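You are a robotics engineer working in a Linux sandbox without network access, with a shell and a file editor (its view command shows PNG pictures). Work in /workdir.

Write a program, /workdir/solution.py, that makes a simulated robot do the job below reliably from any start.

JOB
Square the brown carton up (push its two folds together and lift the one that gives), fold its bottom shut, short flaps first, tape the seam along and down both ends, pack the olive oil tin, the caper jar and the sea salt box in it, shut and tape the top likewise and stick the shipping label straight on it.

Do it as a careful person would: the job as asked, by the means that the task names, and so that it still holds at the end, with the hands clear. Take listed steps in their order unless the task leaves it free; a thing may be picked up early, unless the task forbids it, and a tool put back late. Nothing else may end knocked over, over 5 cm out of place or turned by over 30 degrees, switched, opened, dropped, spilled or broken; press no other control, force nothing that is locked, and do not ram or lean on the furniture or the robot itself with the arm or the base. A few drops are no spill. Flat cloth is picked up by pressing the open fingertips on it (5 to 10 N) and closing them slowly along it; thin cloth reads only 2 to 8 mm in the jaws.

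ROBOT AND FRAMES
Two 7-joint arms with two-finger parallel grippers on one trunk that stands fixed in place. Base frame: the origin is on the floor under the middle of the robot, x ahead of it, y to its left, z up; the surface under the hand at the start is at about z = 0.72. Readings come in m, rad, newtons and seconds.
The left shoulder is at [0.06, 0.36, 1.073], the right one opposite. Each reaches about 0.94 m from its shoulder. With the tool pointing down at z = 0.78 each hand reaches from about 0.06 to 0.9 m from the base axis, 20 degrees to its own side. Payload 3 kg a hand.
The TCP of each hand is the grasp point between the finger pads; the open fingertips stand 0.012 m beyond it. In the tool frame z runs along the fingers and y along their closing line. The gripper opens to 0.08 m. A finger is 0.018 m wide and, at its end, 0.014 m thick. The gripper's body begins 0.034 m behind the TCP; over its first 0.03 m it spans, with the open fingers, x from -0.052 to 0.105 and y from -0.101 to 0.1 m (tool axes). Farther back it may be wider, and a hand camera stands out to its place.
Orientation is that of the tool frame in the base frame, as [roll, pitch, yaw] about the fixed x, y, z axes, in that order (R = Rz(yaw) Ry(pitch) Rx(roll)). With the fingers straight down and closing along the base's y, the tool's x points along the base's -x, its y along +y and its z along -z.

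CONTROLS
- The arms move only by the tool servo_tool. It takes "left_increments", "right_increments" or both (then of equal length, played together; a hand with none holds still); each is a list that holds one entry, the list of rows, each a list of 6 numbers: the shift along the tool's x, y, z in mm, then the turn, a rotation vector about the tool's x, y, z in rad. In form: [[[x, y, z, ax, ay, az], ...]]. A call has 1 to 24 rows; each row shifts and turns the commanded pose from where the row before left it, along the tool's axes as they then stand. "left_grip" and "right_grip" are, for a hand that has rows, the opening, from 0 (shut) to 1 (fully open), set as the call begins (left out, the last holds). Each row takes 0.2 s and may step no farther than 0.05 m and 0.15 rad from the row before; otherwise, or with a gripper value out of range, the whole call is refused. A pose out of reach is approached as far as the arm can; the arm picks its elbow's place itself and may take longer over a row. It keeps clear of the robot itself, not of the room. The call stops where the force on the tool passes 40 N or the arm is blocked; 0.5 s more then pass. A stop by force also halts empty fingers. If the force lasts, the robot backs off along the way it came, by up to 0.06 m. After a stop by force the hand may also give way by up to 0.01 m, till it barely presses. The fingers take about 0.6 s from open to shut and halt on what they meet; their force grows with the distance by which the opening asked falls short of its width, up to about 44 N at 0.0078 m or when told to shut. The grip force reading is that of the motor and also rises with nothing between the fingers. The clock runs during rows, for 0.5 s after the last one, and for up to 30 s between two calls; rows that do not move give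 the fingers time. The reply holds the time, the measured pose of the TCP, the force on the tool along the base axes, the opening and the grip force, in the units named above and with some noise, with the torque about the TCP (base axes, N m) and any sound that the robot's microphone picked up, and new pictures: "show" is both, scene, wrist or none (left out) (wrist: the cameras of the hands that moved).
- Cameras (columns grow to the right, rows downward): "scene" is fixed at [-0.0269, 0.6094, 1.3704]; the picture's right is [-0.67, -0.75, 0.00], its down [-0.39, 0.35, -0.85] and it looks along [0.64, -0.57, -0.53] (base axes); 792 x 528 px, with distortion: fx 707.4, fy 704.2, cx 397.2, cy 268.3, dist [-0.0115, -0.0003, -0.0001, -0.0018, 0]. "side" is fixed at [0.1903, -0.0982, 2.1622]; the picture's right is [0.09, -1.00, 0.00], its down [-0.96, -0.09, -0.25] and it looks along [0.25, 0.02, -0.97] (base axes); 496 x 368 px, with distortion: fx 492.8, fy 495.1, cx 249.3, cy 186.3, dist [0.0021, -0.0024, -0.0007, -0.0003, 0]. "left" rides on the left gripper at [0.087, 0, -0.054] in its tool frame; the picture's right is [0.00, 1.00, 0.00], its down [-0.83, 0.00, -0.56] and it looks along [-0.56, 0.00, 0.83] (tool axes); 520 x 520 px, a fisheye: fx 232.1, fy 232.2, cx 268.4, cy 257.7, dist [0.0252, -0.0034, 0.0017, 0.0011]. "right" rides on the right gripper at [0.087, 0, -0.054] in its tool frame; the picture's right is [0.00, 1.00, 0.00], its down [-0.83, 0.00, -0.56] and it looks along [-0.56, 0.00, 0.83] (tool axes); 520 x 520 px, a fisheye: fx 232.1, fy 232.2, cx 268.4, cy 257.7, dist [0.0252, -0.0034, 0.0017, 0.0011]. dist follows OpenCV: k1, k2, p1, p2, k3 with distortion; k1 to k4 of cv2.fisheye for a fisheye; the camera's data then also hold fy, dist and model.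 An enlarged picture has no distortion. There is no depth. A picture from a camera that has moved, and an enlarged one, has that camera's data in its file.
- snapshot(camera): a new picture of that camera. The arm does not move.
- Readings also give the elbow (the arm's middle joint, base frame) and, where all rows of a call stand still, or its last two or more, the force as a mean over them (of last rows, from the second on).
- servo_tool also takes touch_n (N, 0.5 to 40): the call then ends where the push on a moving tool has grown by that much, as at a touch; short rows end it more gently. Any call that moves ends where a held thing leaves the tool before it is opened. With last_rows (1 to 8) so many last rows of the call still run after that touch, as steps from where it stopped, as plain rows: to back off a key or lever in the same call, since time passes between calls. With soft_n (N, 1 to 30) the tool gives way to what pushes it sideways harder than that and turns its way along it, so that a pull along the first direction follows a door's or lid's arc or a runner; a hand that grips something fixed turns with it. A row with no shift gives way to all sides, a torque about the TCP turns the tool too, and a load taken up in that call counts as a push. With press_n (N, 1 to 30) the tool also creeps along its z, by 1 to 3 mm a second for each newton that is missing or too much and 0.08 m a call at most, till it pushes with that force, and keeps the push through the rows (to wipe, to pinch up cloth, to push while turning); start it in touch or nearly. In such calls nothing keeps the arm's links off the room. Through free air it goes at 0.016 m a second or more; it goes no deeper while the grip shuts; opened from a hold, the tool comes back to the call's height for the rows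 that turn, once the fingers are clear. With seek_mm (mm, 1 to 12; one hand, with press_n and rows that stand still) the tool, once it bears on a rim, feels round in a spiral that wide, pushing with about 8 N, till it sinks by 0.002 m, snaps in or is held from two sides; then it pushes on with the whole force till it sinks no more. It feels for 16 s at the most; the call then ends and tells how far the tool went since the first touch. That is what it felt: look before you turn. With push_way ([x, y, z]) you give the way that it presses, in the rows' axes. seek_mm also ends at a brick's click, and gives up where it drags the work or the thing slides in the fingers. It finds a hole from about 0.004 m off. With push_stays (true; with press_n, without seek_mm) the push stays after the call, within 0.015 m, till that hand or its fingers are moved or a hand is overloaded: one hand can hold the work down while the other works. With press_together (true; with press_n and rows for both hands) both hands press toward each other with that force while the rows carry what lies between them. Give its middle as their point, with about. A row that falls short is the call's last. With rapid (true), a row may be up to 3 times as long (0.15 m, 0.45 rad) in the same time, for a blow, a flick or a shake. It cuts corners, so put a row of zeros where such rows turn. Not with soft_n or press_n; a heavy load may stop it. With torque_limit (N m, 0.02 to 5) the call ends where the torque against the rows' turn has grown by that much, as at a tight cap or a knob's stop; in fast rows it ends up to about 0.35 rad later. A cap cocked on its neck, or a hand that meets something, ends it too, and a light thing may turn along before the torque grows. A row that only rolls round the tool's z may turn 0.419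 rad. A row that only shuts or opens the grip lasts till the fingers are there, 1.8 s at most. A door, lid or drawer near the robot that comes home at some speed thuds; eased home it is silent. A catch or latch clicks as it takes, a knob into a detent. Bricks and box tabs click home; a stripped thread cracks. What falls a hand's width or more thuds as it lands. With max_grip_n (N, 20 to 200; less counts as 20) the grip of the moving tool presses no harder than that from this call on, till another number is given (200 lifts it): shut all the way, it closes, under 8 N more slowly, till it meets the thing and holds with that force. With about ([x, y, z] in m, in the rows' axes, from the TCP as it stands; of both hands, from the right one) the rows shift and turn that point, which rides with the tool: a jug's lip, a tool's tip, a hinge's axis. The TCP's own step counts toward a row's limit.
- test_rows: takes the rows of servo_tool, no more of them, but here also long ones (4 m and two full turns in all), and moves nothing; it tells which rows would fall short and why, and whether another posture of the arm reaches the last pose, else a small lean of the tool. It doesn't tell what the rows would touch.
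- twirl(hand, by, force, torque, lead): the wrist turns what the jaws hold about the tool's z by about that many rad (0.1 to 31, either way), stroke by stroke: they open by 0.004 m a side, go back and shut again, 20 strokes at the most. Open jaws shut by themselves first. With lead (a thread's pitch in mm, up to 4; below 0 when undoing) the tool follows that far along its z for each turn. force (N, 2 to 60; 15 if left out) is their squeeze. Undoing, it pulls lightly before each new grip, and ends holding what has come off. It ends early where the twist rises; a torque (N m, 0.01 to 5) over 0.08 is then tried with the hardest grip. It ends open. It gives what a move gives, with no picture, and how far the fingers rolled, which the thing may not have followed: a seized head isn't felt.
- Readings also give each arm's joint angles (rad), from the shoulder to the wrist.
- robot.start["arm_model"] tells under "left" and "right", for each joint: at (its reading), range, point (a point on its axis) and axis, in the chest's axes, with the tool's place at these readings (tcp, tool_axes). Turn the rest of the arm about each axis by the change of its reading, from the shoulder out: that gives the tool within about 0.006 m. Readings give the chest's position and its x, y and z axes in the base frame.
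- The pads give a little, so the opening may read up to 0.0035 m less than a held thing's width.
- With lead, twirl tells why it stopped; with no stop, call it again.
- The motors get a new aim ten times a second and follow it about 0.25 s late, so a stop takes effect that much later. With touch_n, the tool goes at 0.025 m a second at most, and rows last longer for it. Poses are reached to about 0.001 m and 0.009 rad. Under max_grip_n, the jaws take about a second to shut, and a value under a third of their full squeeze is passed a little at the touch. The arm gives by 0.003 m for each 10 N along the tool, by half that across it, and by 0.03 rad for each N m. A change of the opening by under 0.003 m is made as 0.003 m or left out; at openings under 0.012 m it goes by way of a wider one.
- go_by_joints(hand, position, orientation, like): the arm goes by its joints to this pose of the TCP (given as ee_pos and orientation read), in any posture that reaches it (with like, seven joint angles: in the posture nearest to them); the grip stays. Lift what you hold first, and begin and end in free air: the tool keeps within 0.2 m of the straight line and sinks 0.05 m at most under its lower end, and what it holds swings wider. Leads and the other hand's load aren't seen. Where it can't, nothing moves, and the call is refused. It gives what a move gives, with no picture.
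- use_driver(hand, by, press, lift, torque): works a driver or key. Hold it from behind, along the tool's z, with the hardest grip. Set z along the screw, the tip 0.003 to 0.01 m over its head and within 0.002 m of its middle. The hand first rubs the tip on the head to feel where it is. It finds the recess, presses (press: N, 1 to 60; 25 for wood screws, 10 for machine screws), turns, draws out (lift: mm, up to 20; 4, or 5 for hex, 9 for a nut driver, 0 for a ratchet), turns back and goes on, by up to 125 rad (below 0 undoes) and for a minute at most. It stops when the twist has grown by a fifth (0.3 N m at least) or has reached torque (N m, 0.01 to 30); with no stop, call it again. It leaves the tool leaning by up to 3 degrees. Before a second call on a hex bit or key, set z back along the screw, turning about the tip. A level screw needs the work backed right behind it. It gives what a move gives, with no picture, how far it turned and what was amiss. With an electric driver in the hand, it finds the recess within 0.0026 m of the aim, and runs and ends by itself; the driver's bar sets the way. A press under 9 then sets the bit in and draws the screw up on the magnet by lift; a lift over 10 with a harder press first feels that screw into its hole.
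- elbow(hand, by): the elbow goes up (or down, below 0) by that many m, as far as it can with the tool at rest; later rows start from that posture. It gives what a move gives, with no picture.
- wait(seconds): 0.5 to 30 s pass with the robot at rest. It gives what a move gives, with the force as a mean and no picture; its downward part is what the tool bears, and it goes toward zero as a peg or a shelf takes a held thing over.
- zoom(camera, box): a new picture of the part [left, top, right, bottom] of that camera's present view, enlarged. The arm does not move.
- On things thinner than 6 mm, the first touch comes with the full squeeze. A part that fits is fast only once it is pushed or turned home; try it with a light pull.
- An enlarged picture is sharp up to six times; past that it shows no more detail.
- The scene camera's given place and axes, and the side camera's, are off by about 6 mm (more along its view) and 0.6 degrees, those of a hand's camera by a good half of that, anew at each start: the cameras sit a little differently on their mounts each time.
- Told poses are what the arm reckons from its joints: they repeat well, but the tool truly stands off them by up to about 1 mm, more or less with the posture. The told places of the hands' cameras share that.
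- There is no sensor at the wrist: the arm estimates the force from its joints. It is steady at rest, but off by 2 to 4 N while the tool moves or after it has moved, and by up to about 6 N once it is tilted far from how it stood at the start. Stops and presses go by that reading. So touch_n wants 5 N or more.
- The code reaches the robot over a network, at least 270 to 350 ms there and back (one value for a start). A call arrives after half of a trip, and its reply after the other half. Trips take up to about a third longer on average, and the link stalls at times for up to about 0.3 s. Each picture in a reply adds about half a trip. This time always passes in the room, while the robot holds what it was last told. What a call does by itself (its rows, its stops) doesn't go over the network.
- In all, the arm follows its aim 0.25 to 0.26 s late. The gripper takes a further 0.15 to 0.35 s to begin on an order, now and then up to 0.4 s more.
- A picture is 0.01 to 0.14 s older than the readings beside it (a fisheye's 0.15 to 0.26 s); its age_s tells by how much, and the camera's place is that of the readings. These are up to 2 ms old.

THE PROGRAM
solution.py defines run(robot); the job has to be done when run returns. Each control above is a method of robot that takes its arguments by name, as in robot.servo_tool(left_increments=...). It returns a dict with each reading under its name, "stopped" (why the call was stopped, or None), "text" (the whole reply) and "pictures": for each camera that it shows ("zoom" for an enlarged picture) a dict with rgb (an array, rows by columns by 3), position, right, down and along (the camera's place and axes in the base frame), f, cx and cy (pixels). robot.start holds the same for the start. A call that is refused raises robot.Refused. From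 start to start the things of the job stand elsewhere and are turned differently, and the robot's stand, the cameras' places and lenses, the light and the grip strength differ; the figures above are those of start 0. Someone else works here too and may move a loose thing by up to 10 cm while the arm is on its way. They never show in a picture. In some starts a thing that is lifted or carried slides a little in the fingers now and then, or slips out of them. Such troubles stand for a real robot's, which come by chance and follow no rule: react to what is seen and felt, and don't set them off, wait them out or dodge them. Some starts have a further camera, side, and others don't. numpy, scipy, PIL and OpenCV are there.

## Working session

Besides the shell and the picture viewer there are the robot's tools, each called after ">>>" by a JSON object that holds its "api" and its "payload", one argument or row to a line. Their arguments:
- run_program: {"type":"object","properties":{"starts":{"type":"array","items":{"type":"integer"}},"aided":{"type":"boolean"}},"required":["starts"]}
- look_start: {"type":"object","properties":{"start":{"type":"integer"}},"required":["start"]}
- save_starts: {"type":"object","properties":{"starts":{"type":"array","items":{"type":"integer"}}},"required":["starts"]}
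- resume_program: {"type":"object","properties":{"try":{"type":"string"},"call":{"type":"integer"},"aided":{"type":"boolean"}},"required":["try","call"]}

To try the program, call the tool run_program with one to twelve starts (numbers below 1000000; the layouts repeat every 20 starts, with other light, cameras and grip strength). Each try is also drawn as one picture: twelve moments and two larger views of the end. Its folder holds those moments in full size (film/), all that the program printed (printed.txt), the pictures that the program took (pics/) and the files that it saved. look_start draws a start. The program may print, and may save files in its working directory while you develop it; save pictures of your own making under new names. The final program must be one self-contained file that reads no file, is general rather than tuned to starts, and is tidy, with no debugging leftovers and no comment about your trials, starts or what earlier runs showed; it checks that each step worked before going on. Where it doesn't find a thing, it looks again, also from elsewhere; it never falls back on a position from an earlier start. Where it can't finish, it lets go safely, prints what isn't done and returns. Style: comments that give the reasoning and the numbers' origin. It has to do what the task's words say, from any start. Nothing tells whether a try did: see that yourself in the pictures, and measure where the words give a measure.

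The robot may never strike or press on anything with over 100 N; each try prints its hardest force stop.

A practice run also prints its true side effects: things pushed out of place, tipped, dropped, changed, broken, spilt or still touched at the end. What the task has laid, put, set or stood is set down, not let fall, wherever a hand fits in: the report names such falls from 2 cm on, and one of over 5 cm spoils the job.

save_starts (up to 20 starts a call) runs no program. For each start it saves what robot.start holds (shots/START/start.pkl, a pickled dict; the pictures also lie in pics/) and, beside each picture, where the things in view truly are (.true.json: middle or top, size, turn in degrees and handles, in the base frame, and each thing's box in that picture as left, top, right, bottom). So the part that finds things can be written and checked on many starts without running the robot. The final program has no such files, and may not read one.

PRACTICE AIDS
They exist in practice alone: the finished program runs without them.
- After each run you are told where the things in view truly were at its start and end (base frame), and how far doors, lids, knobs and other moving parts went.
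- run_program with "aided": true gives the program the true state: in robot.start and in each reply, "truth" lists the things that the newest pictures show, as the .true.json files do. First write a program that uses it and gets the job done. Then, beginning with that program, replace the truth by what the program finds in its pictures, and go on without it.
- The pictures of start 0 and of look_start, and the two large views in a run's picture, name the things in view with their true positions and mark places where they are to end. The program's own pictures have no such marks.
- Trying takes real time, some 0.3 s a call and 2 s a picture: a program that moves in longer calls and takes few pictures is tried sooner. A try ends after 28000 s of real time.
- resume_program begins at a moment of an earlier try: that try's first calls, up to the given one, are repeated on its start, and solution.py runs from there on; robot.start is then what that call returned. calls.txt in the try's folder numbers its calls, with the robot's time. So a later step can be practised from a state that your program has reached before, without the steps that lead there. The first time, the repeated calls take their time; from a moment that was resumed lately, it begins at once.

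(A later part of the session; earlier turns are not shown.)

```bash
cd /workdir/dev/src; cat a_base.py b_arms.py
```

```text
"""Square a flat carton, tape its bottom, pack it, tape its top and label it.

Everything is found with the two hand cameras, by fitting models made of blocks
to the edges in their pictures. Lengths are in m and angles in degrees. A pose
is a pair (position of the TCP, rotation matrix of the tool) in the base frame.
"""
import collections
import contextlib
import itertools
import math

import cv2
import numpy as np
from scipy.spatial.transform import Rotation

LEFT, RIGHT = 'left', 'right'
HANDS = (LEFT, RIGHT)
SIDE = {LEFT: 1, RIGHT: -1}
X, Y, Z = np.eye(3)

# From the robot's description.
TABLE = 0.72
SHOULDER = {hand: np.array([0.06, 0.36 * SIDE[hand], 1.073]) for hand in HANDS}
TIP = 0.012                                 # fingertips beyond the TCP
OPEN = 0.08
LENS = np.array([0.087, 0.0, -0.054])       # hand camera, in tool axes
GAZE = np.array([-0.562, 0.0, 0.827])

# The carton, measured in rectified pictures: half its inside length and width,
# the height between the hinges of the long flaps, and the board.
HALF_L, HALF_W, HEIGHT = 0.105, 0.07, 0.101
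FLAP, BOARD = 0.0705, 0.0037
SHORT_DROP = 0.004                          # the short flaps hinge that much lower
FLAP_INSET = 0.003                          # a flap is narrower than its wall by this a side
END = HALF_L + BOARD                        # outside of an end wall
RIM_UPRIGHT = TABLE + BOARD / 2 + HEIGHT    # upper hinges when it stands on its shut bottom
RIM_UPENDED = TABLE + FLAP + HEIGHT         # and when it stands on its open flaps

# The goods: length, width and height as they lie, and their colour's name.
TIN, JAR, SALT = 'olive oil tin', 'caper jar', 'sea salt box'
GOODS = {TIN: (0.122, 0.054, 0.04), JAR: (0.052, 0.052, 0.065), SALT: (0.08, 0.054, 0.04)}
LABEL_L, LABEL_W, LABEL_Z = 0.114, 0.076, TABLE + 0.075


class Trouble(Exception):
    """A step did not work out; the message says what was seen or felt."""


# ---------------------------------------------------------------- geometry

def vec(*values):
    return np.array(values, float)


def unit(v):
    v = np.asarray(v, float)
    return v / np.linalg.norm(v, axis=-1, keepdims=True)


def rot(axis, degrees):
    return Rotation.from_rotvec(unit(axis) * math.radians(degrees)).as_matrix()


def frame(z, x):
    """The rotation with this z axis whose x axis lies nearest to x."""
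    z = unit(z)
    x = unit(np.asarray(x, float) - z * np.dot(x, z))
    return np.column_stack([x, np.cross(z, x), z])


def down(yaw):
    """Fingers straight down; at yaw 0 the camera is on the robot's side."""
    return rot(Z, yaw) @ frame(-Z, -X)


def moved(pose, by):
    return pose[0] + by, pose[1]


def raised(pose, by):
    return moved(pose, Z * by)


def backed(pose, by):
    """The pose drawn back along the fingers."""
    return moved(pose, -pose[1][:, 2] * by)


def wrap(angle, middle=0.0, period=360.0):
    return (angle - middle + period / 2) % period - period / 2 + middle


class Place:
    """A level frame: an origin and a turn about the vertical."""

    def __init__(self, x, y, yaw, z=TABLE):
        self.origin, self.yaw, self.axes = vec(x, y, z), float(yaw), rot(Z, yaw)
        self.x, self.y = self.axes[:, 0], self.axes[:, 1]

    def at(self, x, y, z=0.0):
        return self.origin + self.axes @ vec(x, y, z)

    def local(self, points):
        return (np.asarray(points) - self.origin) @ self.axes

    def spread(self, points):
        return self.origin + np.asarray(points) @ self.axes.T

    def level(self, z):
        return Place(*self.origin[:2], self.yaw, z)

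    def shifted(self, x, y, turn=0.0):
        return Place(*self.at(x, y)[:2], self.yaw + turn, self.origin[2])

    @property
    def numbers(self):
        return vec(*self.origin[:2], self.yaw)

    def apart(self, other):
        return float(np.linalg.norm((self.origin - other.origin)[:2]))


# ---------------------------------------------------------------- models
# A model is an array of blocks; a block is a corner and its three edges.

def cuboid(middle, size, axes=np.eye(3)):
    edges = (axes * size).T
    return np.array([[np.asarray(middle) - edges.sum(0) / 2, *edges]])


def disc(middle, radius, thickness, axes=np.eye(3)):
    """Eight bars across one another make a sixteen-sided disc."""
    size = (2 * radius * 0.994, 2 * radius * math.tan(math.pi / 16), thickness)
    return np.vstack([cuboid(middle, size, axes @ rot(Z, 22.5 * k)) for k in range(8)])


def placed(blocks, axes, origin):
    blocks = blocks @ axes.T
    blocks[:, 0] += origin
    return blocks


def carton_blocks(skew, upper, lower):
    """The carton about its middle, x along its length and z along its walls.

    skew shears the +y wall toward +x. upper and lower hold the inward bends of
    the flaps on the walls at +x, +y, -x and -y.
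    """
    shear = vec(math.sin(math.radians(skew)), math.cos(math.radians(skew)), 0) * HALF_W
    corners = [X * HALF_L - shear, X * HALF_L + shear, -X * HALF_L + shear, -X * HALF_L - shear]
    blocks = []
    for k, corner in enumerate(corners):
        span = corners[(k + 1) % 4] - corner
        along = unit(span)
        out = vec(along[1], -along[0], 0)
        half = HEIGHT / 2 - (0 if k % 2 else SHORT_DROP)
        blocks.append([corner - Z * half, span, out * BOARD, Z * 2 * half])
        for up, bend in ((Z, math.radians(upper[k])), (-Z, math.radians(lower[k]))):
            face = out * math.cos(bend) + up * math.sin(bend)
            reach = up * math.cos(bend) - out * math.sin(bend)
            hinge = corner + along * FLAP_INSET + up * half + (out - face) * BOARD / 2
            blocks.append([hinge, span - along * 2 * FLAP_INSET, face * BOARD, reach * FLAP])
    return np.array(blocks)


def lying_carton(p):
    """p: x, y, yaw and the rise of the short walls (2 degrees when flat).

    x, y is the middle of the long wall that lies on the table; yaw points along
    the walls, from the bottom flaps to the top flaps. The fold that gives is on
    the right.
    """
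    rise = math.radians(p[3])
    axes = np.column_stack([-Y, Z, -X])
    middle = vec(0, -HALF_W * math.cos(rise), BOARD + HALF_W * math.sin(rise))
    blocks = placed(carton_blocks(90 - p[3], (0,) * 4, (0,) * 4), axes, middle)
    return placed(blocks, rot(Z, p[2]), vec(p[0], p[1], TABLE))


def standing_carton(rim, lower):
    """The model for p: x, y, yaw, skew and the four upper flaps' bends."""
    def model(p):
        return placed(carton_blocks(p[3], p[4:8], (lower,) * 4), rot(Z, p[2]), vec(p[0], p[1], rim - HEIGHT / 2))
    return model


def carton_on_end(p):
    """p: x, y, yaw of the carton that lies on an end wall, open toward -x, and its flaps' bends."""
    return placed(carton_blocks(0, p[3:7], (90,) * 4), rot(Z, p[2]) @ rot(Y, -90), vec(p[0], p[1], TABLE + END))


# The gun in its own frame: origin in the middle of the handle, x toward the
# nose, z up as it lies on the table. Measured in rectified pictures.
GUN_Z = TABLE + 0.029
GUN_ROLL = vec(0.1215, 0.0255, 0)
GUN_ROLLER, ROLLER_R = vec(0.225, -0.032, 0), 0.012
GUN_RED = np.vstack([cuboid((0, 0, 0), (0.127, 0.02, 0.028)), disc(GUN_ROLL + Z * 0.024, 0.0375, 0.004)])


def gun_model(p):
    return placed(GUN_RED, rot(Z, p[2]), vec(p[0], p[1], GUN_Z))


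def label_model(z):
    """The model for p: x, y and the yaw of the label's length."""
    return lambda p: cuboid((p[0], p[1], z), (LABEL_L, LABEL_W, 0.0004), rot(Z, p[2]))


def good_model(name, size, floor=TABLE):
    """The model for p: x, y, yaw. Of the jar only the lid has a colour of its own."""
    if name == JAR:
        return lambda p: disc((p[0], p[1], floor + size[2] - 0.006), 0.025, 0.012)
    return lambda p: cuboid((p[0], p[1], floor + size[2] / 2), size, rot(Z, p[2]))


# ---------------------------------------------------------------- the arms

EASY_YAW = {LEFT: -80, RIGHT: 60}           # the middle of each wrist's range over the table
CLEAR = 1.1                                 # a TCP this high clears everything on the table
FAST, SLOW, CREEP = 0.045, 0.014, 0.004     # m a row; a hard thing met at SLOW takes some 60 N


def lean_of(turn):
    """The shortest turn that takes fingers pointing down to where these point."""
    axis = np.cross(-Z, turn[:, 2])
    sine = np.linalg.norm(axis)
    return axis * (math.atan2(sine, -turn[2, 2]) / sine if sine > 1e-9 else 0)


def yaw_of(hand, turn):
    level = Rotation.from_rotvec(-lean_of(turn)).as_matrix() @ turn @ down(0).T
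    return wrap(math.degrees(math.atan2(level[1, 0], level[0, 0])), EASY_YAW[hand])


def route(hand, start, end):
    """Poses from start to end that turn the wrist the way round that its joint allows."""
    yaws, leans = [yaw_of(hand, pose[1]) for pose in (start, end)], [lean_of(pose[1]) for pose in (start, end)]
    count = int((abs(yaws[1] - yaws[0]) + math.degrees(np.linalg.norm(leans[1] - leans[0]))) / 7.5) + 1
    return [(start[0] + (end[0] - start[0]) * k,
             Rotation.from_rotvec(leans[0] + (leans[1] - leans[0]) * k).as_matrix()
             @ down(yaws[0] + (yaws[1] - yaws[0]) * k)) for k in np.linspace(0, 1, count + 1)[1:]]


def easy_posture(hand, pose):
    """About the joint angles that reach the pose with the elbow up.

    The arms pick their own postures and drift toward their limits, so they return to this between steps.
    """
    x, y, _ = pose[0] - pose[1][:, 2] * 0.207 - SHOULDER[hand]
    bearing = math.atan2(y, x)
    return [-SIDE[hand] * bearing, 0, 0, 2, 0, 1.1, SIDE[hand] * (math.radians(yaw_of(hand, pose[1])) - bearing)]


def stretch(hand, pose):
    """From the shoulder to the wrist, which lies 0.207 m behind the TCP and 0.088 m to the side; 0.719 m at most."""
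    flange = pose[0] - pose[1][:, 2] * 0.207 - SHOULDER[hand]
    along = flange @ pose[1][:, 2]
    return math.hypot(along, math.sqrt(max(flange @ flange - along ** 2, 0)) - 0.088)


def within_reach(hand, pose):
    """The last joint turns 164 degrees either way from a hand yawed by 45 degrees."""
    x, y, _ = pose[0] - pose[1][:, 2] * 0.207 - SHOULDER[hand]
    return stretch(hand, pose) < 0.7 and abs(yaw_of(hand, pose[1]) - math.degrees(math.atan2(y, x)) + 45 * SIDE[hand]) < 155


def way_up(hand, pose):
    """Straight up to the clear height; where the arm's reach ends, on toward its shoulder."""
    limit, way = max(stretch(hand, pose), 0.7), []
    for z in np.linspace(pose[0][2], CLEAR, int((CLEAR - pose[0][2]) / FAST) + 2)[1:]:
        pose = raised(pose, z - pose[0][2])
        while stretch(hand, pose) > limit:
            pose = moved(pose, unit((SHOULDER[hand] - pose[0]) * (1, 1, 0)) * 0.003)
        way.append(pose)
    return way


class Arms:
    """Moves the hands through poses of the base frame and keeps the last readings."""

    def __init__(self, robot):
        self.robot, self.reading, self.heard = robot, {}, ''
        self.call('wait', seconds=0.5)
        self.aim = {hand: self.pose(hand) for hand in HANDS}

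    def call(self, control, **arguments):
        try:
            reply = getattr(self.robot, control)(**arguments)
        except self.robot.Refused as refusal:
            raise Trouble(f'{control} was refused: {refusal}') from None
        self.reading.update(reply)
        self.heard += ''.join(line for line in reply['text'].splitlines() if line.startswith('heard'))
        return reply

    def pose(self, hand):
        return (np.array(self.reading[hand + '_ee_pos']),
                Rotation.from_euler('xyz', self.reading[hand + '_orientation']).as_matrix())

    def opening(self, hand):
        return self.reading[hand + '_opening']

    def force(self, hand):
        return np.array(self.reading[hand + '_contact_force'])

    def rows(self, hand, poses):
        return [[[*map(float, a[1].T @ (b[0] - a[0]) * 1000), *map(float, Rotation.from_matrix(a[1].T @ b[1]).as_rotvec())]
                 for a, b in zip([self.aim[hand], *poses], poses)]]

    def can(self, hand, poses):
        """Whether the arm would get through these poses, 24 at most."""
        return 'fall short' not in self.call('test_rows', **{hand + '_increments': self.rows(hand, poses)})['text']

    def move(self, step=FAST, turn=0.14, grip=None, rest=0, **options):
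        """Take left and/or right through a pose or a list of poses, in straight lines and in step.

        step and turn limit a row, grip is the opening of the moving hands and rest adds still rows.
        """
        ways = {hand: options.pop(hand) for hand in HANDS if hand in options}
        ways = {hand: [self.aim[hand], *(way if isinstance(way, list) else [way])] for hand, way in ways.items()}
        legs = max(len(way) for way in ways.values())
        paths = {hand: [] for hand in ways}
        for leg in range(1, legs):
            spans = {}
            for hand, way in ways.items():
                start, end = way[min(leg - 1, len(way) - 1)], way[min(leg, len(way) - 1)]
                spans[hand] = start, end[0] - start[0], Rotation.from_matrix(start[1].T @ end[1]).as_rotvec()
            count = max(1, *(math.ceil(max(np.linalg.norm(shift) / step, np.linalg.norm(twist) / turn) - 1e-6)
                             for _, shift, twist in spans.values()))
            for hand, (start, shift, twist) in spans.items():
                paths[hand] += [(start[0] + shift * k, start[1] @ Rotation.from_rotvec(twist * k).as_matrix())
                                for k in np.arange(1, count + 1) / count]
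        paths = {hand: path + path[-1:] * rest for hand, path in paths.items()}
        total = max(len(path) for path in paths.values())
        for first in range(0, total, 24):
            arguments = dict(options)
            for hand, path in paths.items():
                arguments[hand + '_increments'] = self.rows(hand, path[first:first + 24])
                if grip is not None:
                    arguments[hand + '_grip'] = min(1.0, grip / OPEN)
            reply = self.call('servo_tool', **arguments)
            short = 'out of reach' in reply['text']
            for hand, path in paths.items():
                # After a stop or a row that fell short the robot goes on from where it is.
                self.aim[hand] = self.pose(hand) if reply['stopped'] or short else path[first:first + 24][-1]
            if short or (reply['stopped'] and 'touch_n' not in options):
                raise Trouble(reply['stopped'] or 'a pose was out of reach')
            if reply['stopped']:
                break
        return reply

    def go(self, **options):
        """Like move, for long ways through free air."""
        for hand in HANDS:
            if hand in options:
                poses = options[hand] if isinstance(options[hand], list) else [options[hand]]
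                options[hand] = [p for a, b in zip([self.aim[hand], *poses], poses) for p in route(hand, a, b)]
        return self.move(**options)

    def both(self, poses, values, **options):
        """Move the left hand through poses(1, value) and the right through poses(-1, value)."""
        return self.move(**{hand: [poses(SIDE[hand], value) for value in values] for hand in HANDS}, **options)

    def grip(self, hand, opening, **options):
        """Four still rows cover the fingers' delay and their travel."""
        self.move(grip=opening, rest=3, **{hand: self.aim[hand]}, **options)
        return self.opening(hand)

    def rise(self, *hands):
        low = {hand: way_up(hand, self.aim[hand]) for hand in hands if self.aim[hand][0][2] < CLEAR - 0.02}
        if low:
            self.move(**low)

    def ease(self, hand, pose):
        """Go to a high pose in an easy posture."""
        self.rise(hand)
        try:
            self.call('go_by_joints', hand=hand, position=[*map(float, pose[0])], like=easy_posture(hand, pose),
                      orientation=[*map(float, Rotation.from_matrix(pose[1]).as_euler('xyz'))])
            self.aim[hand] = self.pose(hand)
        except Trouble:
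            self.go(**{hand: pose})

    def park(self, hand):
        """Out of the other arm's way."""
        self.ease(hand, (vec(0.45, 0.25, CLEAR), down(-60)) if hand == LEFT else (vec(0.45, -0.65, CLEAR), down(20)))
```

```bash
cd /workdir/dev/src; cat d_poses.py; cat e_room.py | head -150
```

```text
# ---------------------------------------------------------------- how the hands meet the carton
# A standing carton is given as a Place: the middle of its rim (the upper hinges
# of the long flaps), x along the seam. s is +1 or -1 for the wall at +y or -y
# (long flaps) or at +x or -x (short flaps). A flap's bend counts inward.

def touching(turn, point, normal, opening=0.0, toward=None):
    """The pose whose fingertips just meet the plane through point; with toward, only the finger on that side."""
    tips = np.array([(x, s * (opening / 2 + y), TIP) for s in (1, -1) for x in (-0.009, 0.009) for y in (0, 0.014)])
    if toward is not None:
        tips = tips[tips[:, 1] * (turn[:, 1] @ toward) > 0]
    tips = tips @ turn.T
    middle = tips.mean(0)
    return point - middle + normal * (middle @ normal - (tips @ normal).min()), turn


def leaning(place, s, lean):
    """Fingers down, closing along the place's x, leaning out toward s * y, the camera on that side too."""
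    return place.axes @ rot(X, -s * lean) @ frame(-Z, s * Y)


def long_flap(box, s, bend):
    """The hinge of a long flap, its outer normal and its direction."""
    turn = box.axes @ rot(X, s * bend)
    return box.at(0, s * HALF_W), turn @ (s * Y), turn @ Z


def short_flap(box, s, bend, aside):
    turn = box.axes @ rot(Y, -s * bend)
    return box.at(s * HALF_L, aside, -SHORT_DROP), turn @ (s * X), turn @ Z


def vantage(point, azimuth, out=0.12, up=0.236, lean=18):
    """A hand whose camera looks at the point from that side, over its own fingers."""
    place = Place(*point[:2], azimuth, point[2])
    return place.at(out, 0, up), place.axes @ rot(Y, lean) @ frame(-Z, X)


def sliding(flat, s, aside, swing, z=0.0):
    """An open hand on the flat carton; 2.5 mm into its surface, which is higher on the right, make 6 N."""
    point = flat.at(0, s * 0.115 - HALF_W + aside, TIP + (0.007 if s > 0 else 0.01) + z)
    return point, rot(Z, swing) @ leaning(flat, s, 0)


# While the carton rises both hands drift to the right by this much, which keeps the left one off the goods.
SQUARE_DRIFT = 0.07


def drift(rise):
    return np.interp(rise, [8, 40], [0, SQUARE_DRIFT])


def at_fold(flat, s, lean, y, z):
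    """The inner corners of the fingertips at a fold of the lying carton."""
    turn = leaning(flat, s, lean)
    return flat.at(0, y, z) - turn @ vec(-0.009, 0, TIP), turn


def squaring(flat, rise, slack=0.0):
    """Both hands' poses when the short walls have risen by this much.

    Past 60 degrees the left wall would meet the hand's body, so from 56 on the
    left hand lifts its fold and the carton rocks over its right bottom edge. That
    hand leans only once the drift is over, for the lean brings its tips down to
    the table. The arms give 0.5 mm a newton: 11 mm of squeeze is the 20 N that
    let the right fingers lift their fold at first.
    """
    wall = math.radians(np.interp(rise, [0, 56, 72], [0, 56, 62]))
    rock = math.radians(rise) - wall
    squeeze = np.interp(rise, [8, 14, 25, 60, 90, 125], [0.011, 0.006, 0.003, 0.002, 0.002, 0.001]) - slack
    corner = -HALF_L - drift(rise)
    left = at_fold(flat, 1, np.interp(rise, [42, 56, 66], [0, 9, 14]),
                   corner + 2 * HALF_L * math.cos(rock) + 0.003 * math.sin(math.radians(rise)) - squeeze,
                   (2 * HALF_L - 0.003) * math.sin(rock) + 0.0037)
    right = at_fold(flat, -1, np.interp(rise, [20, 60], [8, 0]),
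                    corner - 2 * HALF_W * math.cos(wall) - 0.004 * math.sin(math.radians(min(rise, 90))) + squeeze,
                    (2 * HALF_W - 0.005) * math.sin(wall) + 0.004)
    return left, right


def level_pinch(place, point, swing):
    """The left hand level, its jaws one above the other and its camera on the left, at a level flap."""
    return point, place.axes @ rot(Z, swing) @ frame(X, Y)


def upright_pinch(box, s):
    return box.at(0, s * (HALF_W + BOARD / 2), FLAP - 0.018), box.axes @ down(180)


def short_push(box, s, bend, away=0.0):
    """The inner finger of an open hand on the outside of a short flap.

    It stands 10 mm toward the corner that is too wide, so that the flap, as it
    comes down between the long walls, wedges the carton square.
    """
    hinge, normal, way = short_flap(box, s, bend, s * 0.01)
    reach = np.interp(bend, [90, 120, 150], [0.055, 0.05, 0.044])
    turn = box.axes @ rot(Y, s * 25) @ frame(-Z, -s * Y)
    return touching(turn, hinge + normal * (BOARD + away) + way * reach, normal, OPEN, -s * box.x)


def short_press(box, s, bend, lift=0.0):
    """The shut fingers' end on the top edge of a short flap; near its shut position on its face."""
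    hinge, normal, way = short_flap(box, s, bend, 0.02)
    lean = np.interp(bend, [0, 25, 60, 90], [20, 30, 25, 15])
    turn = box.axes @ rot(Y, s * lean) @ frame(-Z, Y)
    if bend + lean < 85:
        position = hinge + normal * BOARD + way * (FLAP - SHORT_DROP) - turn[:, 2] * TIP
    else:
        position = touching(turn, hinge + normal * BOARD + way * np.interp(bend, [60, 80], [0.06, 0.052]), normal)[0]
    return position + Z * (lift - np.interp(bend, [15, 40, 70], [0.003, 0.002, 0.001])), turn


def long_press(box, s, bend, lift=0.0):
    """The fingers' ends on a long flap.

    A push from the side would slide the empty carton, so there they bear on the
    flap's top edge from above and hold it by friction. The two hands lean
    apart, the left one less: its wrist would pass through straight and flip.
    """
    hinge, normal, way = long_flap(box, s, bend)
    lean = np.interp(bend, [0, 25, 38, 80], [20, 28, 28, 30] if s > 0 else [20, 35, 42, 58])
    turn = leaning(box, s, lean)
    empty = box.origin[2] > RIM_UPRIGHT + 0.01
    if empty and bend + lean < 90:
        depth = np.interp(bend, [15, 40, 70], [0.005, 0.003, 0.001])
        return hinge + normal * BOARD + way * FLAP + turn @ vec(0.003, 0, -TIP) + Z * (lift - depth), turn
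    reach = np.interp(bend + lean, [90, 115], [0.066, 0.056]) if empty else 0.056
    position = touching(turn, hinge + normal * BOARD + way * reach, normal)[0]
    return position + normal * (lift if bend < 45 else 0) + Z * (lift - np.interp(bend, [70, 90], [0.001, 0.002])), turn


def hold_short(box, z, x=0.0, tilt=0.0):
    """The open left hand with a finger on each short flap, close to the left long flap."""
    return touching(box.axes @ rot(X, -8) @ rot(Y, tilt) @ frame(-Z, Y), box.at(x, 0.028, z), Z, OPEN)


def hold_long(box, z):
    """The open left hand with a finger on each long flap, leaning away from the right arm's way."""
    return touching(box.axes @ rot(Z, -48) @ rot(Y, -42) @ frame(-Z, X), box.at(-0.04, 0, BOARD + z), Z, OPEN)


def hold_side(box, z):
    """The open left hand on the left rim, clear of the tape."""
    return touching(leaning(box, 1, 35), box.at(0, 0.055, BOARD + z), Z, OPEN)


def at_wall(box, s, gap, lean, opening, x=0.0, z=-0.025):
    return touching(leaning(box, s, lean), box.at(x, s * (HALF_W + BOARD + gap), z), s * box.y, opening)


def nudging(box, s, gap):
    return at_wall(box, s, gap, 30 if box.origin[2] > RIM_UPRIGHT + 0.01 else 15, OPEN)


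def clamping(box, s, gap):
    """Nearly level, so that the fingers' ends bear on the wall: their sides are too smooth to hold it."""
    return at_wall(box, s, gap, 82, 0.05, x=-0.055, z=-0.02)


def splaying(box, s, bend, away=0.0):
    """The fingers on the inside of a long flap that is bent outward (below 0)."""
    hinge, normal, way = long_flap(box, s, bend)
    point = hinge + way * np.interp(bend, [-150, -90], [0.045, 0.055]) - normal * away
    return touching(leaning(box, s, np.interp(bend, [-90, -20], [3, 20])), point, -normal, 0.06)


def unsplaying(box, s, bend, away=0.0):
    """The side of the fingers at the edge of a splayed long flap; once it is up, their tips on its outside."""
    hinge, normal, way = long_flap(box, s, bend)
    turn = leaning(box, s, 25)
    if bend < -25:
        return hinge + way * FLAP + normal * BOARD + turn[:, 0] * (0.009 + away), turn
    return touching(turn, hinge + way * 0.058 + normal * (BOARD + away), normal, 0.06)


def quarter_turn(start, end):
    """Middles and turns of a carton that is lifted, tipped away from the robot by 90 degrees and lowered.

    start and end are Places at its middle. Midway that is 0.22 m up: its corners
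    hang 0.135 m under it and have to pass over the label feeder.
    """
    way = [(start.origin + Z * 0.02, np.eye(3))]
    for share in np.linspace(0, 1, 16):
        middle = start.origin + (end.origin - start.origin) * share
        middle[2] = TABLE + 0.22
        way.append((middle, rot(Z, start.yaw + (end.yaw - start.yaw) * share) @ rot(Y, 90 * share) @ start.axes.T))
    return way + [(end.origin + Z * 0.012, way[-1][1])]


def carried(pose, about, way):
    return [(middle + turn @ (pose[0] - about), turn @ pose[1]) for middle, turn in way]


# The gun is taken where its handle ends at the roll, as near its centre of weight
# as the fingers get. That leaves 0.2 N m, which a weak grip does not hold, so the hand
# leans back till the camera's housing lies on the handle's end and stops it from tipping.
GUN_GRASP = vec(0.05, 0, 0.002), rot(Y, -19) @ down(0)


def gun_at(box, x, z, lean):
    """The gun's frame with its roller's axis at x along the seam and z over the shut flaps.

    At lean 0 its nose points straight down; a greater lean tips the handle toward the robot.
    """
    axes = box.axes @ rot(Y, -lean) @ np.column_stack([-Z, X, -Y])
    return box.at(x, 0, BOARD + z) - axes @ GUN_ROLLER, axes


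def holding(thing, grasp):
    """The hand's pose that puts a thing, gripped so, at this pose."""
    return thing[0] + thing[1] @ grasp[0], thing[1] @ grasp[1]


def top_grip(place, z, lean, roll=0):
    """The fingertips at the height z over a place, closing across its x, the camera toward +x."""
    turn = place.axes @ rot(X, roll) @ rot(Y, lean) @ frame(-Z, X)
    return place.level(z).origin - turn[:, 2] * TIP, turn


def label_pinch(place, x, y, z, pitch=35):
    """The left hand's fingertips at a point of the place, pointing along its x and pitched down."""
    turn = place.axes @ rot(Y, pitch) @ frame(X, Y)
    return place.at(x, y, z) - turn[:, 2] * TIP, turn


def label_way(label):
    """The hand's way to the label's near end, and back with the label.

    Pinched 20 mm in at a pitch of 35 degrees, its end bends up by 12 mm.
    """
    def at(x, z):
        return label_pinch(label, x - LABEL_L / 2 + 0.02, 0, z + 0.012)
    return ([at(-0.04, 0.03), at(-0.04, -0.006), at(-0.004, -0.006), at(0, 0)],
            [at(-0.01, 0.004), at(-0.03, 0.015), at(-0.06, 0.04), at(-0.08, 0.13)])

# ---------------------------------------------------------------- room to work

def dots(blocks, spacing=0.015):
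    """Points all over the surfaces of these blocks."""
    points = []
    for corner, *edges in blocks:
        ticks = [np.linspace(0, 1, int(np.linalg.norm(edge) / spacing) + 2) for edge in edges]
        grid = np.stack(np.meshgrid(*ticks), -1).reshape(-1, 3)
        points.append(corner + grid[(grid % 1 == 0).any(1)] @ edges)
    return np.vstack(points)


# In tool axes, from the robot's description and its pictures: the body, the
# plug opposite the camera, the camera, and the wrist behind them.
HAND = dots(np.vstack([cuboid((0, 0, -0.044), (0.05, 0.202, 0.02)), cuboid((0, 0, -0.08), (0.064, 0.202, 0.045)),
                       cuboid((-0.04, 0, -0.075), (0.024, 0.04, 0.05)), cuboid((0.0875, 0, -0.054), (0.035, 0.036, 0.036))]))
WRIST = dots(cuboid((0, 0, -0.19), (0.1, 0.1, 0.17)), 0.03)
FINGER = dots(np.vstack([cuboid((0, 0.007, 0), (0.018, 0.014, 0.024)), cuboid((0, 0.013, -0.025), (0.021, 0.026, 0.018))]))
GUN_BODY = np.vstack([cuboid((0, 0, 0), (0.13, 0.022, 0.032)), disc(GUN_ROLL, 0.055, 0.058),
                      cuboid((0.2, -0.015, 0), (0.09, 0.04, 0.058), rot(Z, -30))])


def hand_dots(poses, opening=OPEN):
    finger = FINGER + Y * opening / 2
    local = np.vstack([HAND, WRIST, finger, finger * (1, -1, 1)])
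    return np.vstack([position + local @ turn.T for position, turn in poses])


def thinned(*clouds):
    """One point for each cube of 8 mm, and only those lower than the leaflet's top, the highest thing there."""
    points = np.vstack(clouds)
    points = points[points[:, 2] < TABLE + 0.28]
    return points[np.unique(np.round(points / 0.008), axis=0, return_index=True)[1]]


def prism(place, x, y, top, corners=4):
    """An upright solid as the rows (normal, offset) of its faces; x and y are half its sides."""
    faces = [(*Z, top)]
    for k in range(corners):
        normal = rot(Z, place.yaw + 360 * k / corners) @ X
        faces.append((*normal, normal @ place.origin + (y if k % 2 else x)))
    return np.array(faces)


def good_solid(name, place):
    length, width, height = GOODS[name]
    if name == TIN:                             # its spout stands out by 12 mm at +x
        return prism(place.shifted(0.006, 0), length / 2 + 0.006, width / 2, TABLE + height)
    return prism(place, length / 2, width / 2, TABLE + height, 8 if name == JAR else 4)


def gap(points, solid):
    return float((points @ solid[:, :3].T - solid[:, 3]).max(1).min()) if len(points) else 1.0


def nearness(room):
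    """Coming within 20 mm of a thing costs more the nearer it is, and 4 mm is too near."""
    return (max(0.02 - room, 0) / 0.008) ** 2 + 100 * (room < 0.004)


# What it costs to set a good aside: the larger, the harder it is to find room for it.
PRICES = {JAR: 3, SALT: 5, TIN: 7}

# What to do, the goods that are in its way, the points that it passes through, and its cost.
Plan = collections.namedtuple('Plan', 'choice blocking points cost')


class Room:
    """Where the things on the table stand, and how near a set of points comes to them."""

    def __init__(self, front, left, right):
        self.front, self.left, self.right = front, left, right
        self.goods, self.gun, self.label, self.leaflet = {}, None, None, None
        self.stuck = set()                      # goods for which there is no other place

    def on_table(self, x, y, margin=0.0):
        return self.front + margin < x < self.front + 0.7 - margin and self.right + margin < y < self.left - margin

    def solids(self):
        slope = vec(-0.8, 0, 0.6)               # the leaflet leans back by 37 degrees
        foot, left, right = self.leaflet or (self.front + 0.4, self.left - 0.25, self.right)
        return {
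            'leaflet': np.array([(*slope, slope @ vec(foot, 0, TABLE)), (*Y, left), (*-Y, -right), (*Z, TABLE + 0.265)]),
            # The feeder, with the label that juts out of it.
            'feeder': prism(self.label.shifted(0.0275, 0), 0.0595, 0.06, LABEL_Z),
            'label': np.vstack([prism(self.label, LABEL_L / 2, LABEL_W / 2, LABEL_Z), (*-Z, 0.003 - LABEL_Z)]),
            'roll': prism(self.gun.shifted(*GUN_ROLL[:2]), 0.055, 0.055, TABLE + 0.058, 8),
            'handle': prism(self.gun, 0.065, 0.012, TABLE + 0.046),
            'nose': prism(self.gun.shifted(0.2, -0.015, -30), 0.045, 0.02, TABLE + 0.058),
            # On the next table low lids lie from 0.055 m beyond the edge on, and tall pots from 0.125 m.
            'lids': np.array([(*-Y, -self.left - 0.055), (*Z, TABLE + 0.026)]),
            'pots': np.array([(*-Y, -self.left - 0.125), (*Z, TABLE + 0.1)]),
            **{name: good_solid(name, place) for name, place in self.goods.items()}}

    @staticmethod
    def gaps(points, solids):
        low = points[points[:, 2] < TABLE + 0.13]
        return {name: gap(points if name == 'leaflet' else low, solid) for name, solid in solids.items()}

    def choose(self, options, skip=(), extra=None, dearer=1.0, later=None):
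        """The best of (cost, choice, points) options, where points is a function; returns a Plan.

        Goods may be in the way at a price, since they can be set aside. later
        tells what a choice will cost in later steps.
        """
        solids = {name: solid for name, solid in {**self.solids(), **(extra or {})}.items() if name not in skip}
        prices = {name: price * dearer for name, price in PRICES.items() if name not in self.stuck}
        best = Plan(None, [], None, 50.0)
        for cost, choice, points in sorted(options, key=lambda option: option[0]):
            if cost >= best.cost:
                break
            points, blocking = points(), []
            for name, room in self.gaps(points, solids).items():
                price = prices.get(name, math.inf) + max(0.004 - room, 0) / 0.01
                if price < nearness(room):
                    blocking.append(name)
                cost += min(price, nearness(room))
            if cost < best.cost and later:
                cost += later(choice)
            if cost < best.cost:
                best = Plan(choice, blocking, points, cost)
        return best


def around(place, reach, step=0.01):
    ticks = np.arange(-reach, reach + 1e-6, step)
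    return [(place.origin[0] + x, place.origin[1] + y) for x in ticks for y in ticks]


def between(a, b, count):
    return [Place(*(a.numbers + (b.numbers - a.numbers) * k), a.origin[2]) for k in np.linspace(0, 1, count)]


def sweep(cloud, *places):
    return lambda: np.vstack([place.level(0).spread(cloud) for place in places])


def carton_dots(rim, lower, skew=0, long=0):
    return dots(standing_carton(rim, lower)(vec(0, 0, 0, skew, 0, long, 0, long)), 0.02)


def taping_way(box):
    """The gun's frames where it reaches farthest out."""
    r = ROLLER_R
    return [gun_at(box, *spot) for spot in ((END + r + 0.012, -0.04, -25), (END + 0.03, 0.02, -25), (END, r, -25),
                                            (-END - r, -0.052, 54), (-END - 0.03, -0.052, 40))]


class Clouds:
```

```bash
cd /workdir/dev/src; cat e_room.py | tail -n +151
```

```text
    """All that the carton, the hands and the gun pass through in each step, about a place at the origin."""

    def __init__(self):
        here = Place(0, 0, 0)
        upended, upright = here.level(RIM_UPENDED), here.level(RIM_UPRIGHT)
        self.flat = thinned(dots(lying_carton(vec(0, 0, 0, 2)), 0.02))
        self.squaring = thinned(
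            self.flat, dots(lying_carton(vec(0, -SQUARE_DRIFT, 0, 60)), 0.02),
            hand_dots([pose for rise, slack in ((2, 0.021), (14, 0), (25, 0), (40, 0), (56, 0), (60, 0.02))
                       for pose in squaring(here, rise, slack)], 0.05),
            hand_dots([level_pinch(here, vec(x, -SQUARE_DRIFT - 0.07, TABLE + 0.125), 0) for x in (-0.1, -0.15)], 0.04))
        self.upended = thinned(carton_dots(RIM_UPENDED, 0))
        self.skewed = thinned(self.upended, carton_dots(RIM_UPENDED, 0, skew=32),
                              hand_dots([short_push(upended, s, bend) for s in (1, -1) for bend in (0, 150)]))
        gun = dots(GUN_BODY, 0.02)
        taping = [np.vstack([origin + gun @ axes.T for origin, axes in taping_way(box)]
                            + [hand_dots([hold_side(box, -0.008), long_press(box, 1, 90), long_press(box, -1, 90)])])
                  for box in (upended, upright)]
        self.bottom = thinned(self.upended, taping[0])
        self.holding = {box.origin[2]: np.vstack([dots(standing_carton(box.origin[2], 90)(vec(0, 0, 0, 0, 90, 90, 90, 90)), 0.02),
                                                  hand_dots([hold_long(box, 0)])]) for box in (upended, upright)}
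        self.top = thinned(taping[1], *(carton_dots(RIM_UPRIGHT, 90, long=bend) for bend in (-90, -115, -140)),
                           hand_dots([splaying(upright, s, -140) for s in (1, -1)], 0.06))
        clamps = [clamping(upended, s, room) for s in (1, -1) for room in (0, 0.03)]
        middle = upended.level(RIM_UPENDED - HEIGHT / 2)
        self.clamping = thinned(self.upended, hand_dots(clamps, 0.05))
        self.on_end = thinned(dots(carton_on_end(np.zeros(7)), 0.02), hand_dots(
            [carried(pose, middle.origin, quarter_turn(middle, here.level(TABLE + END)))[-1] for pose in clamps], 0.05))
        self.nudging = thinned(dots(cuboid((0, 0, TABLE + 0.053), (2 * END, 0.148, 0.106)), 0.02),
                               hand_dots([nudging(upright, s, room) for s in (1, -1) for room in (0, 0.02)]))


def taping_places(room, clouds, rim):
    """(cost, place) where the right arm can roll the gun over the carton and down both ends.

    By the arm's model that takes 0.42 to 0.48 m from its shoulder: nearer, the
    gun's handle meets the arm, farther, the arm is stretched. The seam has to
    point somewhat left of the line from the shoulder, the more so the nearer.
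    The hand that fetches the gun has to get past the carton and the hand that holds it shut.
    """
    fetching = prism(room.gun.shifted(0.005, 0), 0.085, 0.112, CLEAR + 1)
    for distance, bearing in itertools.product(np.arange(0.42, 0.481, 0.01), np.arange(4, 42, 1.5)):
        x, y, _ = SHOULDER[RIGHT] + rot(Z, bearing) @ X * distance
        place = Place(x, y, 24 + 0.7 * bearing - 130 * (distance - 0.44))
        overhang = room.front + 0.1 - x         # the roller presses 0.085 m before the middle
        cost = ((distance - 0.445) / 0.025) ** 2 + ((bearing - 21) / 14) ** 2 + (max(overhang + 0.02, 0) / 0.02) ** 2
        if overhang < 0.015:
            yield cost + nearness(gap(sweep(clouds.holding[rim], place)(), fetching)), place


def plan_squaring(room, clouds, flat):
    """Where to slide the flat carton so that both hands fit at its folds."""
    def passing(place):
        # At the start it may lie nearer to a thing than is otherwise allowed.
        return np.vstack([sweep(clouds.squaring, place)(), sweep(clouds.flat * (0.97, 0.97, 1), *between(flat, place, 4)[1:])()])

    options = []
    for (x, y), turn in itertools.product(around(flat, 0.15, 0.015), (0, -12, 12, -24, 24, -36, 36)):
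        place = Place(x, y, flat.yaw + turn)
        under = [place.at(-HEIGHT / 2, side) for side in (HALF_L, -HALF_L - 2 * HALF_W)]
        # Where the left wrist is when it comes to pinch the risen carton's flap, swung to the left.
        # By test_rows it meets the trunk before x = 0.08 and the right arm's base beyond y = -0.17.
        wrist = backed(level_pinch(place, place.at(-0.145, -SQUARE_DRIFT - 0.06), -35), 0.207)[0]
        spare = min(wrist[0] - 0.08, wrist[1] + 0.17)
        if all(room.on_table(*point[:2]) for point in under) and spare > 0 and abs(place.yaw) < 36:
            way = place.apart(flat) + abs(turn) * 0.004
            cost = (way > 0.001) * 0.6 + way / 0.08 + (max(0.04 - spare, 0) / 0.025) ** 2 + (place.yaw / 30) ** 2
            options.append((cost, place, lambda place=place: passing(place)))
    return room.choose(options)


def plan_sliding(room, flat, goal):
    """Where on the flat carton, and turned how, the two hands clear the things beside it."""
    def passing(aside, swings):
        return hand_dots([sliding(place, s, aside, swing) for place in between(flat, goal, 4) for s, swing in zip((1, -1), swings)])
    swings = (0, 45, -45, 90, -90)
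    return room.choose([(abs(aside) * 20 + (abs(left) + abs(right)) / 200, (aside, left, right),
                         lambda aside=aside, left=left, right=right: passing(aside, (left, right)))
                        for aside in (0, 0.025, -0.025) for left in swings for right in swings])


def plan_bottom(room, clouds):
    """Where to tape the bottom; from there the carton is also turned on the spot to yaw 0."""
    def turning(place):
        return np.vstack([sweep(clouds.bottom, place)(),
                          sweep(clouds.upended, *between(place, Place(*place.origin[:2], 0), 4)[1:])()])
    return room.choose([(cost, place, lambda place=place: turning(place))
                        for cost, place in taping_places(room, clouds, RIM_UPENDED)])


def plan_short_flaps(room, clouds, station):
    """Near the station, with the seam across the robot so that each hand has one end."""
    def shifting(place):
        return np.vstack([sweep(clouds.skewed, place)(), sweep(clouds.upended, *between(place, station, 5)[1:-1])()])
    places = [Place(x, y, yaw) for x, y in around(station, 0.08, 0.02) for yaw in (70, 80, 90) if x > room.front + 0.1]
    return room.choose([((place.apart(station) / 0.06) ** 2 + abs(place.yaw - 80) / 30, place,
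                         lambda place=place: shifting(place)) for place in places])


def plan_clamping(room, clouds, station):
    """The smooth fingers can turn the carton and push it across its seam, but not along it."""
    places = [Place(*station.origin[:2], yaw).shifted(0, aside)
              for yaw in (0, -10, 10) for aside in np.arange(-0.1, 0.121, 0.01)]
    return room.choose([(place.apart(station) / 0.08 + abs(place.yaw) / 15, place, sweep(clouds.clamping, place))
                        for place in places])


def plan_on_end(room, clouds, near):
    places = [Place(x, y, yaw) for x, y in around(near, 0.12, 0.015) for yaw in (-10, 0) if x > max(room.front + 0.06, 0.42)]
    return room.choose([((place.apart(near) / 0.1) ** 2 + (max(0.5 - place.origin[0], 0) / 0.08) ** 2 + abs(place.yaw + 10) / 40,
                         place, sweep(clouds.on_end, place)) for place in places])


def plan_top(room, clouds):
    """Where to pack the carton and tape its top; its splayed flaps should leave room to take the goods."""
    return room.choose([(cost, place, sweep(clouds.top, place)) for cost, place in taping_places(room, clouds, RIM_UPRIGHT)],
                       later=lambda box: sum(min(PRICES[name], crowding(room, name, place, box))
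                                             for name, place in room.goods.items()))


def plan_labelling(room, clouds, box):
    """Where to push the shut carton so that the hand gets past it to the label."""
    fetching = hand_dots(sum(label_way(room.label), []), 0.04)
    options = []
    for yaw, aside in itertools.product(box.yaw + vec(0, -15, 15, -30, -45), np.arange(-0.2, 0.201, 0.01)):
        place = Place(*box.origin[:2], yaw, RIM_UPRIGHT).shifted(0, aside)
        room_left = gap(fetching, prism(place, END, HALF_W + BOARD, RIM_UPRIGHT + BOARD))
        if room_left > 0.012 and room.on_table(*place.origin[:2], 0.08):
            way = abs(aside) + abs(yaw - box.yaw) * 0.003
            if way < 0.001:
                return Plan(box, [], None, 0)
            turned = Place(*box.origin[:2], yaw)
            options.append((way / 0.08 + max(0.03 - room_left, 0) / 0.01, place,
                            sweep(clouds.nudging, *between(box, turned, 3), *between(turned, place, 4)[1:])))
    return room.choose(options)


# How each good is taken and laid in. The hand's body is wider than the carton, so
# the fingertips stop 0.06 m over its floor. The tin is therefore held at one end,
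# picked with a lean and laid in without, so that its far end touches down first.
# The jar stands at the near end, where the hand has to lean away from the short
# flap, and the salt box lies on the tin.
Packing = collections.namedtuple('Packing', 'behind depth pick_lean put_lean x z force')
PACKING = {TIN: Packing(0.048, 0.015, -14, 0, -0.008, TABLE + 0.062, 30),
           JAR: Packing(0, 0.015, 16, 16, -0.069, TABLE + 0.069, 25),
           SALT: Packing(0.012, 0.017, 0, 0, -0.002, TABLE + 0.072, 20)}


def good_grip(name, place, turn, lean, roll, packing):
    """The hand at a good, its camera turned so far from the good's x; at the middle unless it is for packing.

    A roll lifts one end of the hand's body over a neighbour; the good tips with the jaws as they shut.
    """
    behind = PACKING[name].behind if packing else 0
    return top_grip(place.shifted(0, 0, turn).shifted(-behind, 0), TABLE + GOODS[name][2] - PACKING[name].depth, lean, roll)


def reaching(pose):
    """The cost and the points of the left hand's coming down to this pose."""
    if not (within_reach(LEFT, pose) and within_reach(LEFT, raised(pose, 0.1))):
        return None
    return abs(yaw_of(LEFT, pose[1]) + 110) / 150, lambda: hand_dots([pose, raised(pose, 0.03), raised(pose, 0.06)], 0.074)


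def grips(name, place, packing):
    """Options for taking a good; their choice is (turn, lean, roll)."""
    for grip in itertools.product(range(0, 360, 15 if name == JAR else 180),
                                  [PACKING[name].pick_lean] if packing else (0, 15, -15, 28, -28),
                                  (0, 8, -8, 15, -15) if name == SALT else (0,)):
        way = reaching(good_grip(name, place, *grip, packing))
        if way:
            yield way[0] + abs(grip[1]) / 30 + abs(grip[2]) / 8, grip, way[1]


def plan_pick(room, name, carton, packing):
    """How to take a good; carton is the solid to keep off."""
    return room.choose(grips(name, room.goods[name], packing), skip=(name,), extra={'carton': carton},
                       dearer=2 if packing else math.inf)


def open_carton(box):
    """With its long flaps splayed."""
    return prism(box, END, HALF_W + BOARD + FLAP, RIM_UPRIGHT + 0.025)


def crowding(room, name, place, box):
    """What it costs to pack a good from that place into the carton there, the other goods left out."""
    return room.choose(grips(name, place, True), skip=GOODS, extra={'carton': open_carton(box)}).cost


def plan_parking(room, name, grip, carton, needed, wanted, box):
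    """Where to set a good down: off the needed points, if possible off the wanted ones, and handy for packing at box."""
    start = room.goods[name]
    body = dots(cuboid((0, 0, TABLE + 0.03), (*vec(*GOODS[name][:2]) + 0.02, 0.06)))
    needed, wanted = (points[points[:, 2] < TABLE + 0.09] for points in (needed, wanted))
    options = []
    for x, y, turn in itertools.product(np.arange(room.front + 0.03, 0.8, 0.015), np.arange(room.left - 0.03, -0.2, -0.015),
                                        range(-90, 91, 45 if name == JAR else 22)):
        place = Place(x, y, start.yaw + turn)
        solid, put = good_solid(name, place), reaching(good_grip(name, place, *grip[:2], 0, False))
        cost = put and place.apart(start) / 0.25 + put[0] + nearness(gap(needed, solid) - 0.004)
        if put and cost < 50:
            options.append((cost + min(nearness(gap(wanted, solid)), 3), place,
                            lambda place=place, put=put: np.vstack([put[1](), sweep(body, place)()])))
    return room.choose(options, skip=(name,), extra={'carton': carton}, dearer=math.inf,
                       later=lambda place: crowding(room, name, place, box))
```

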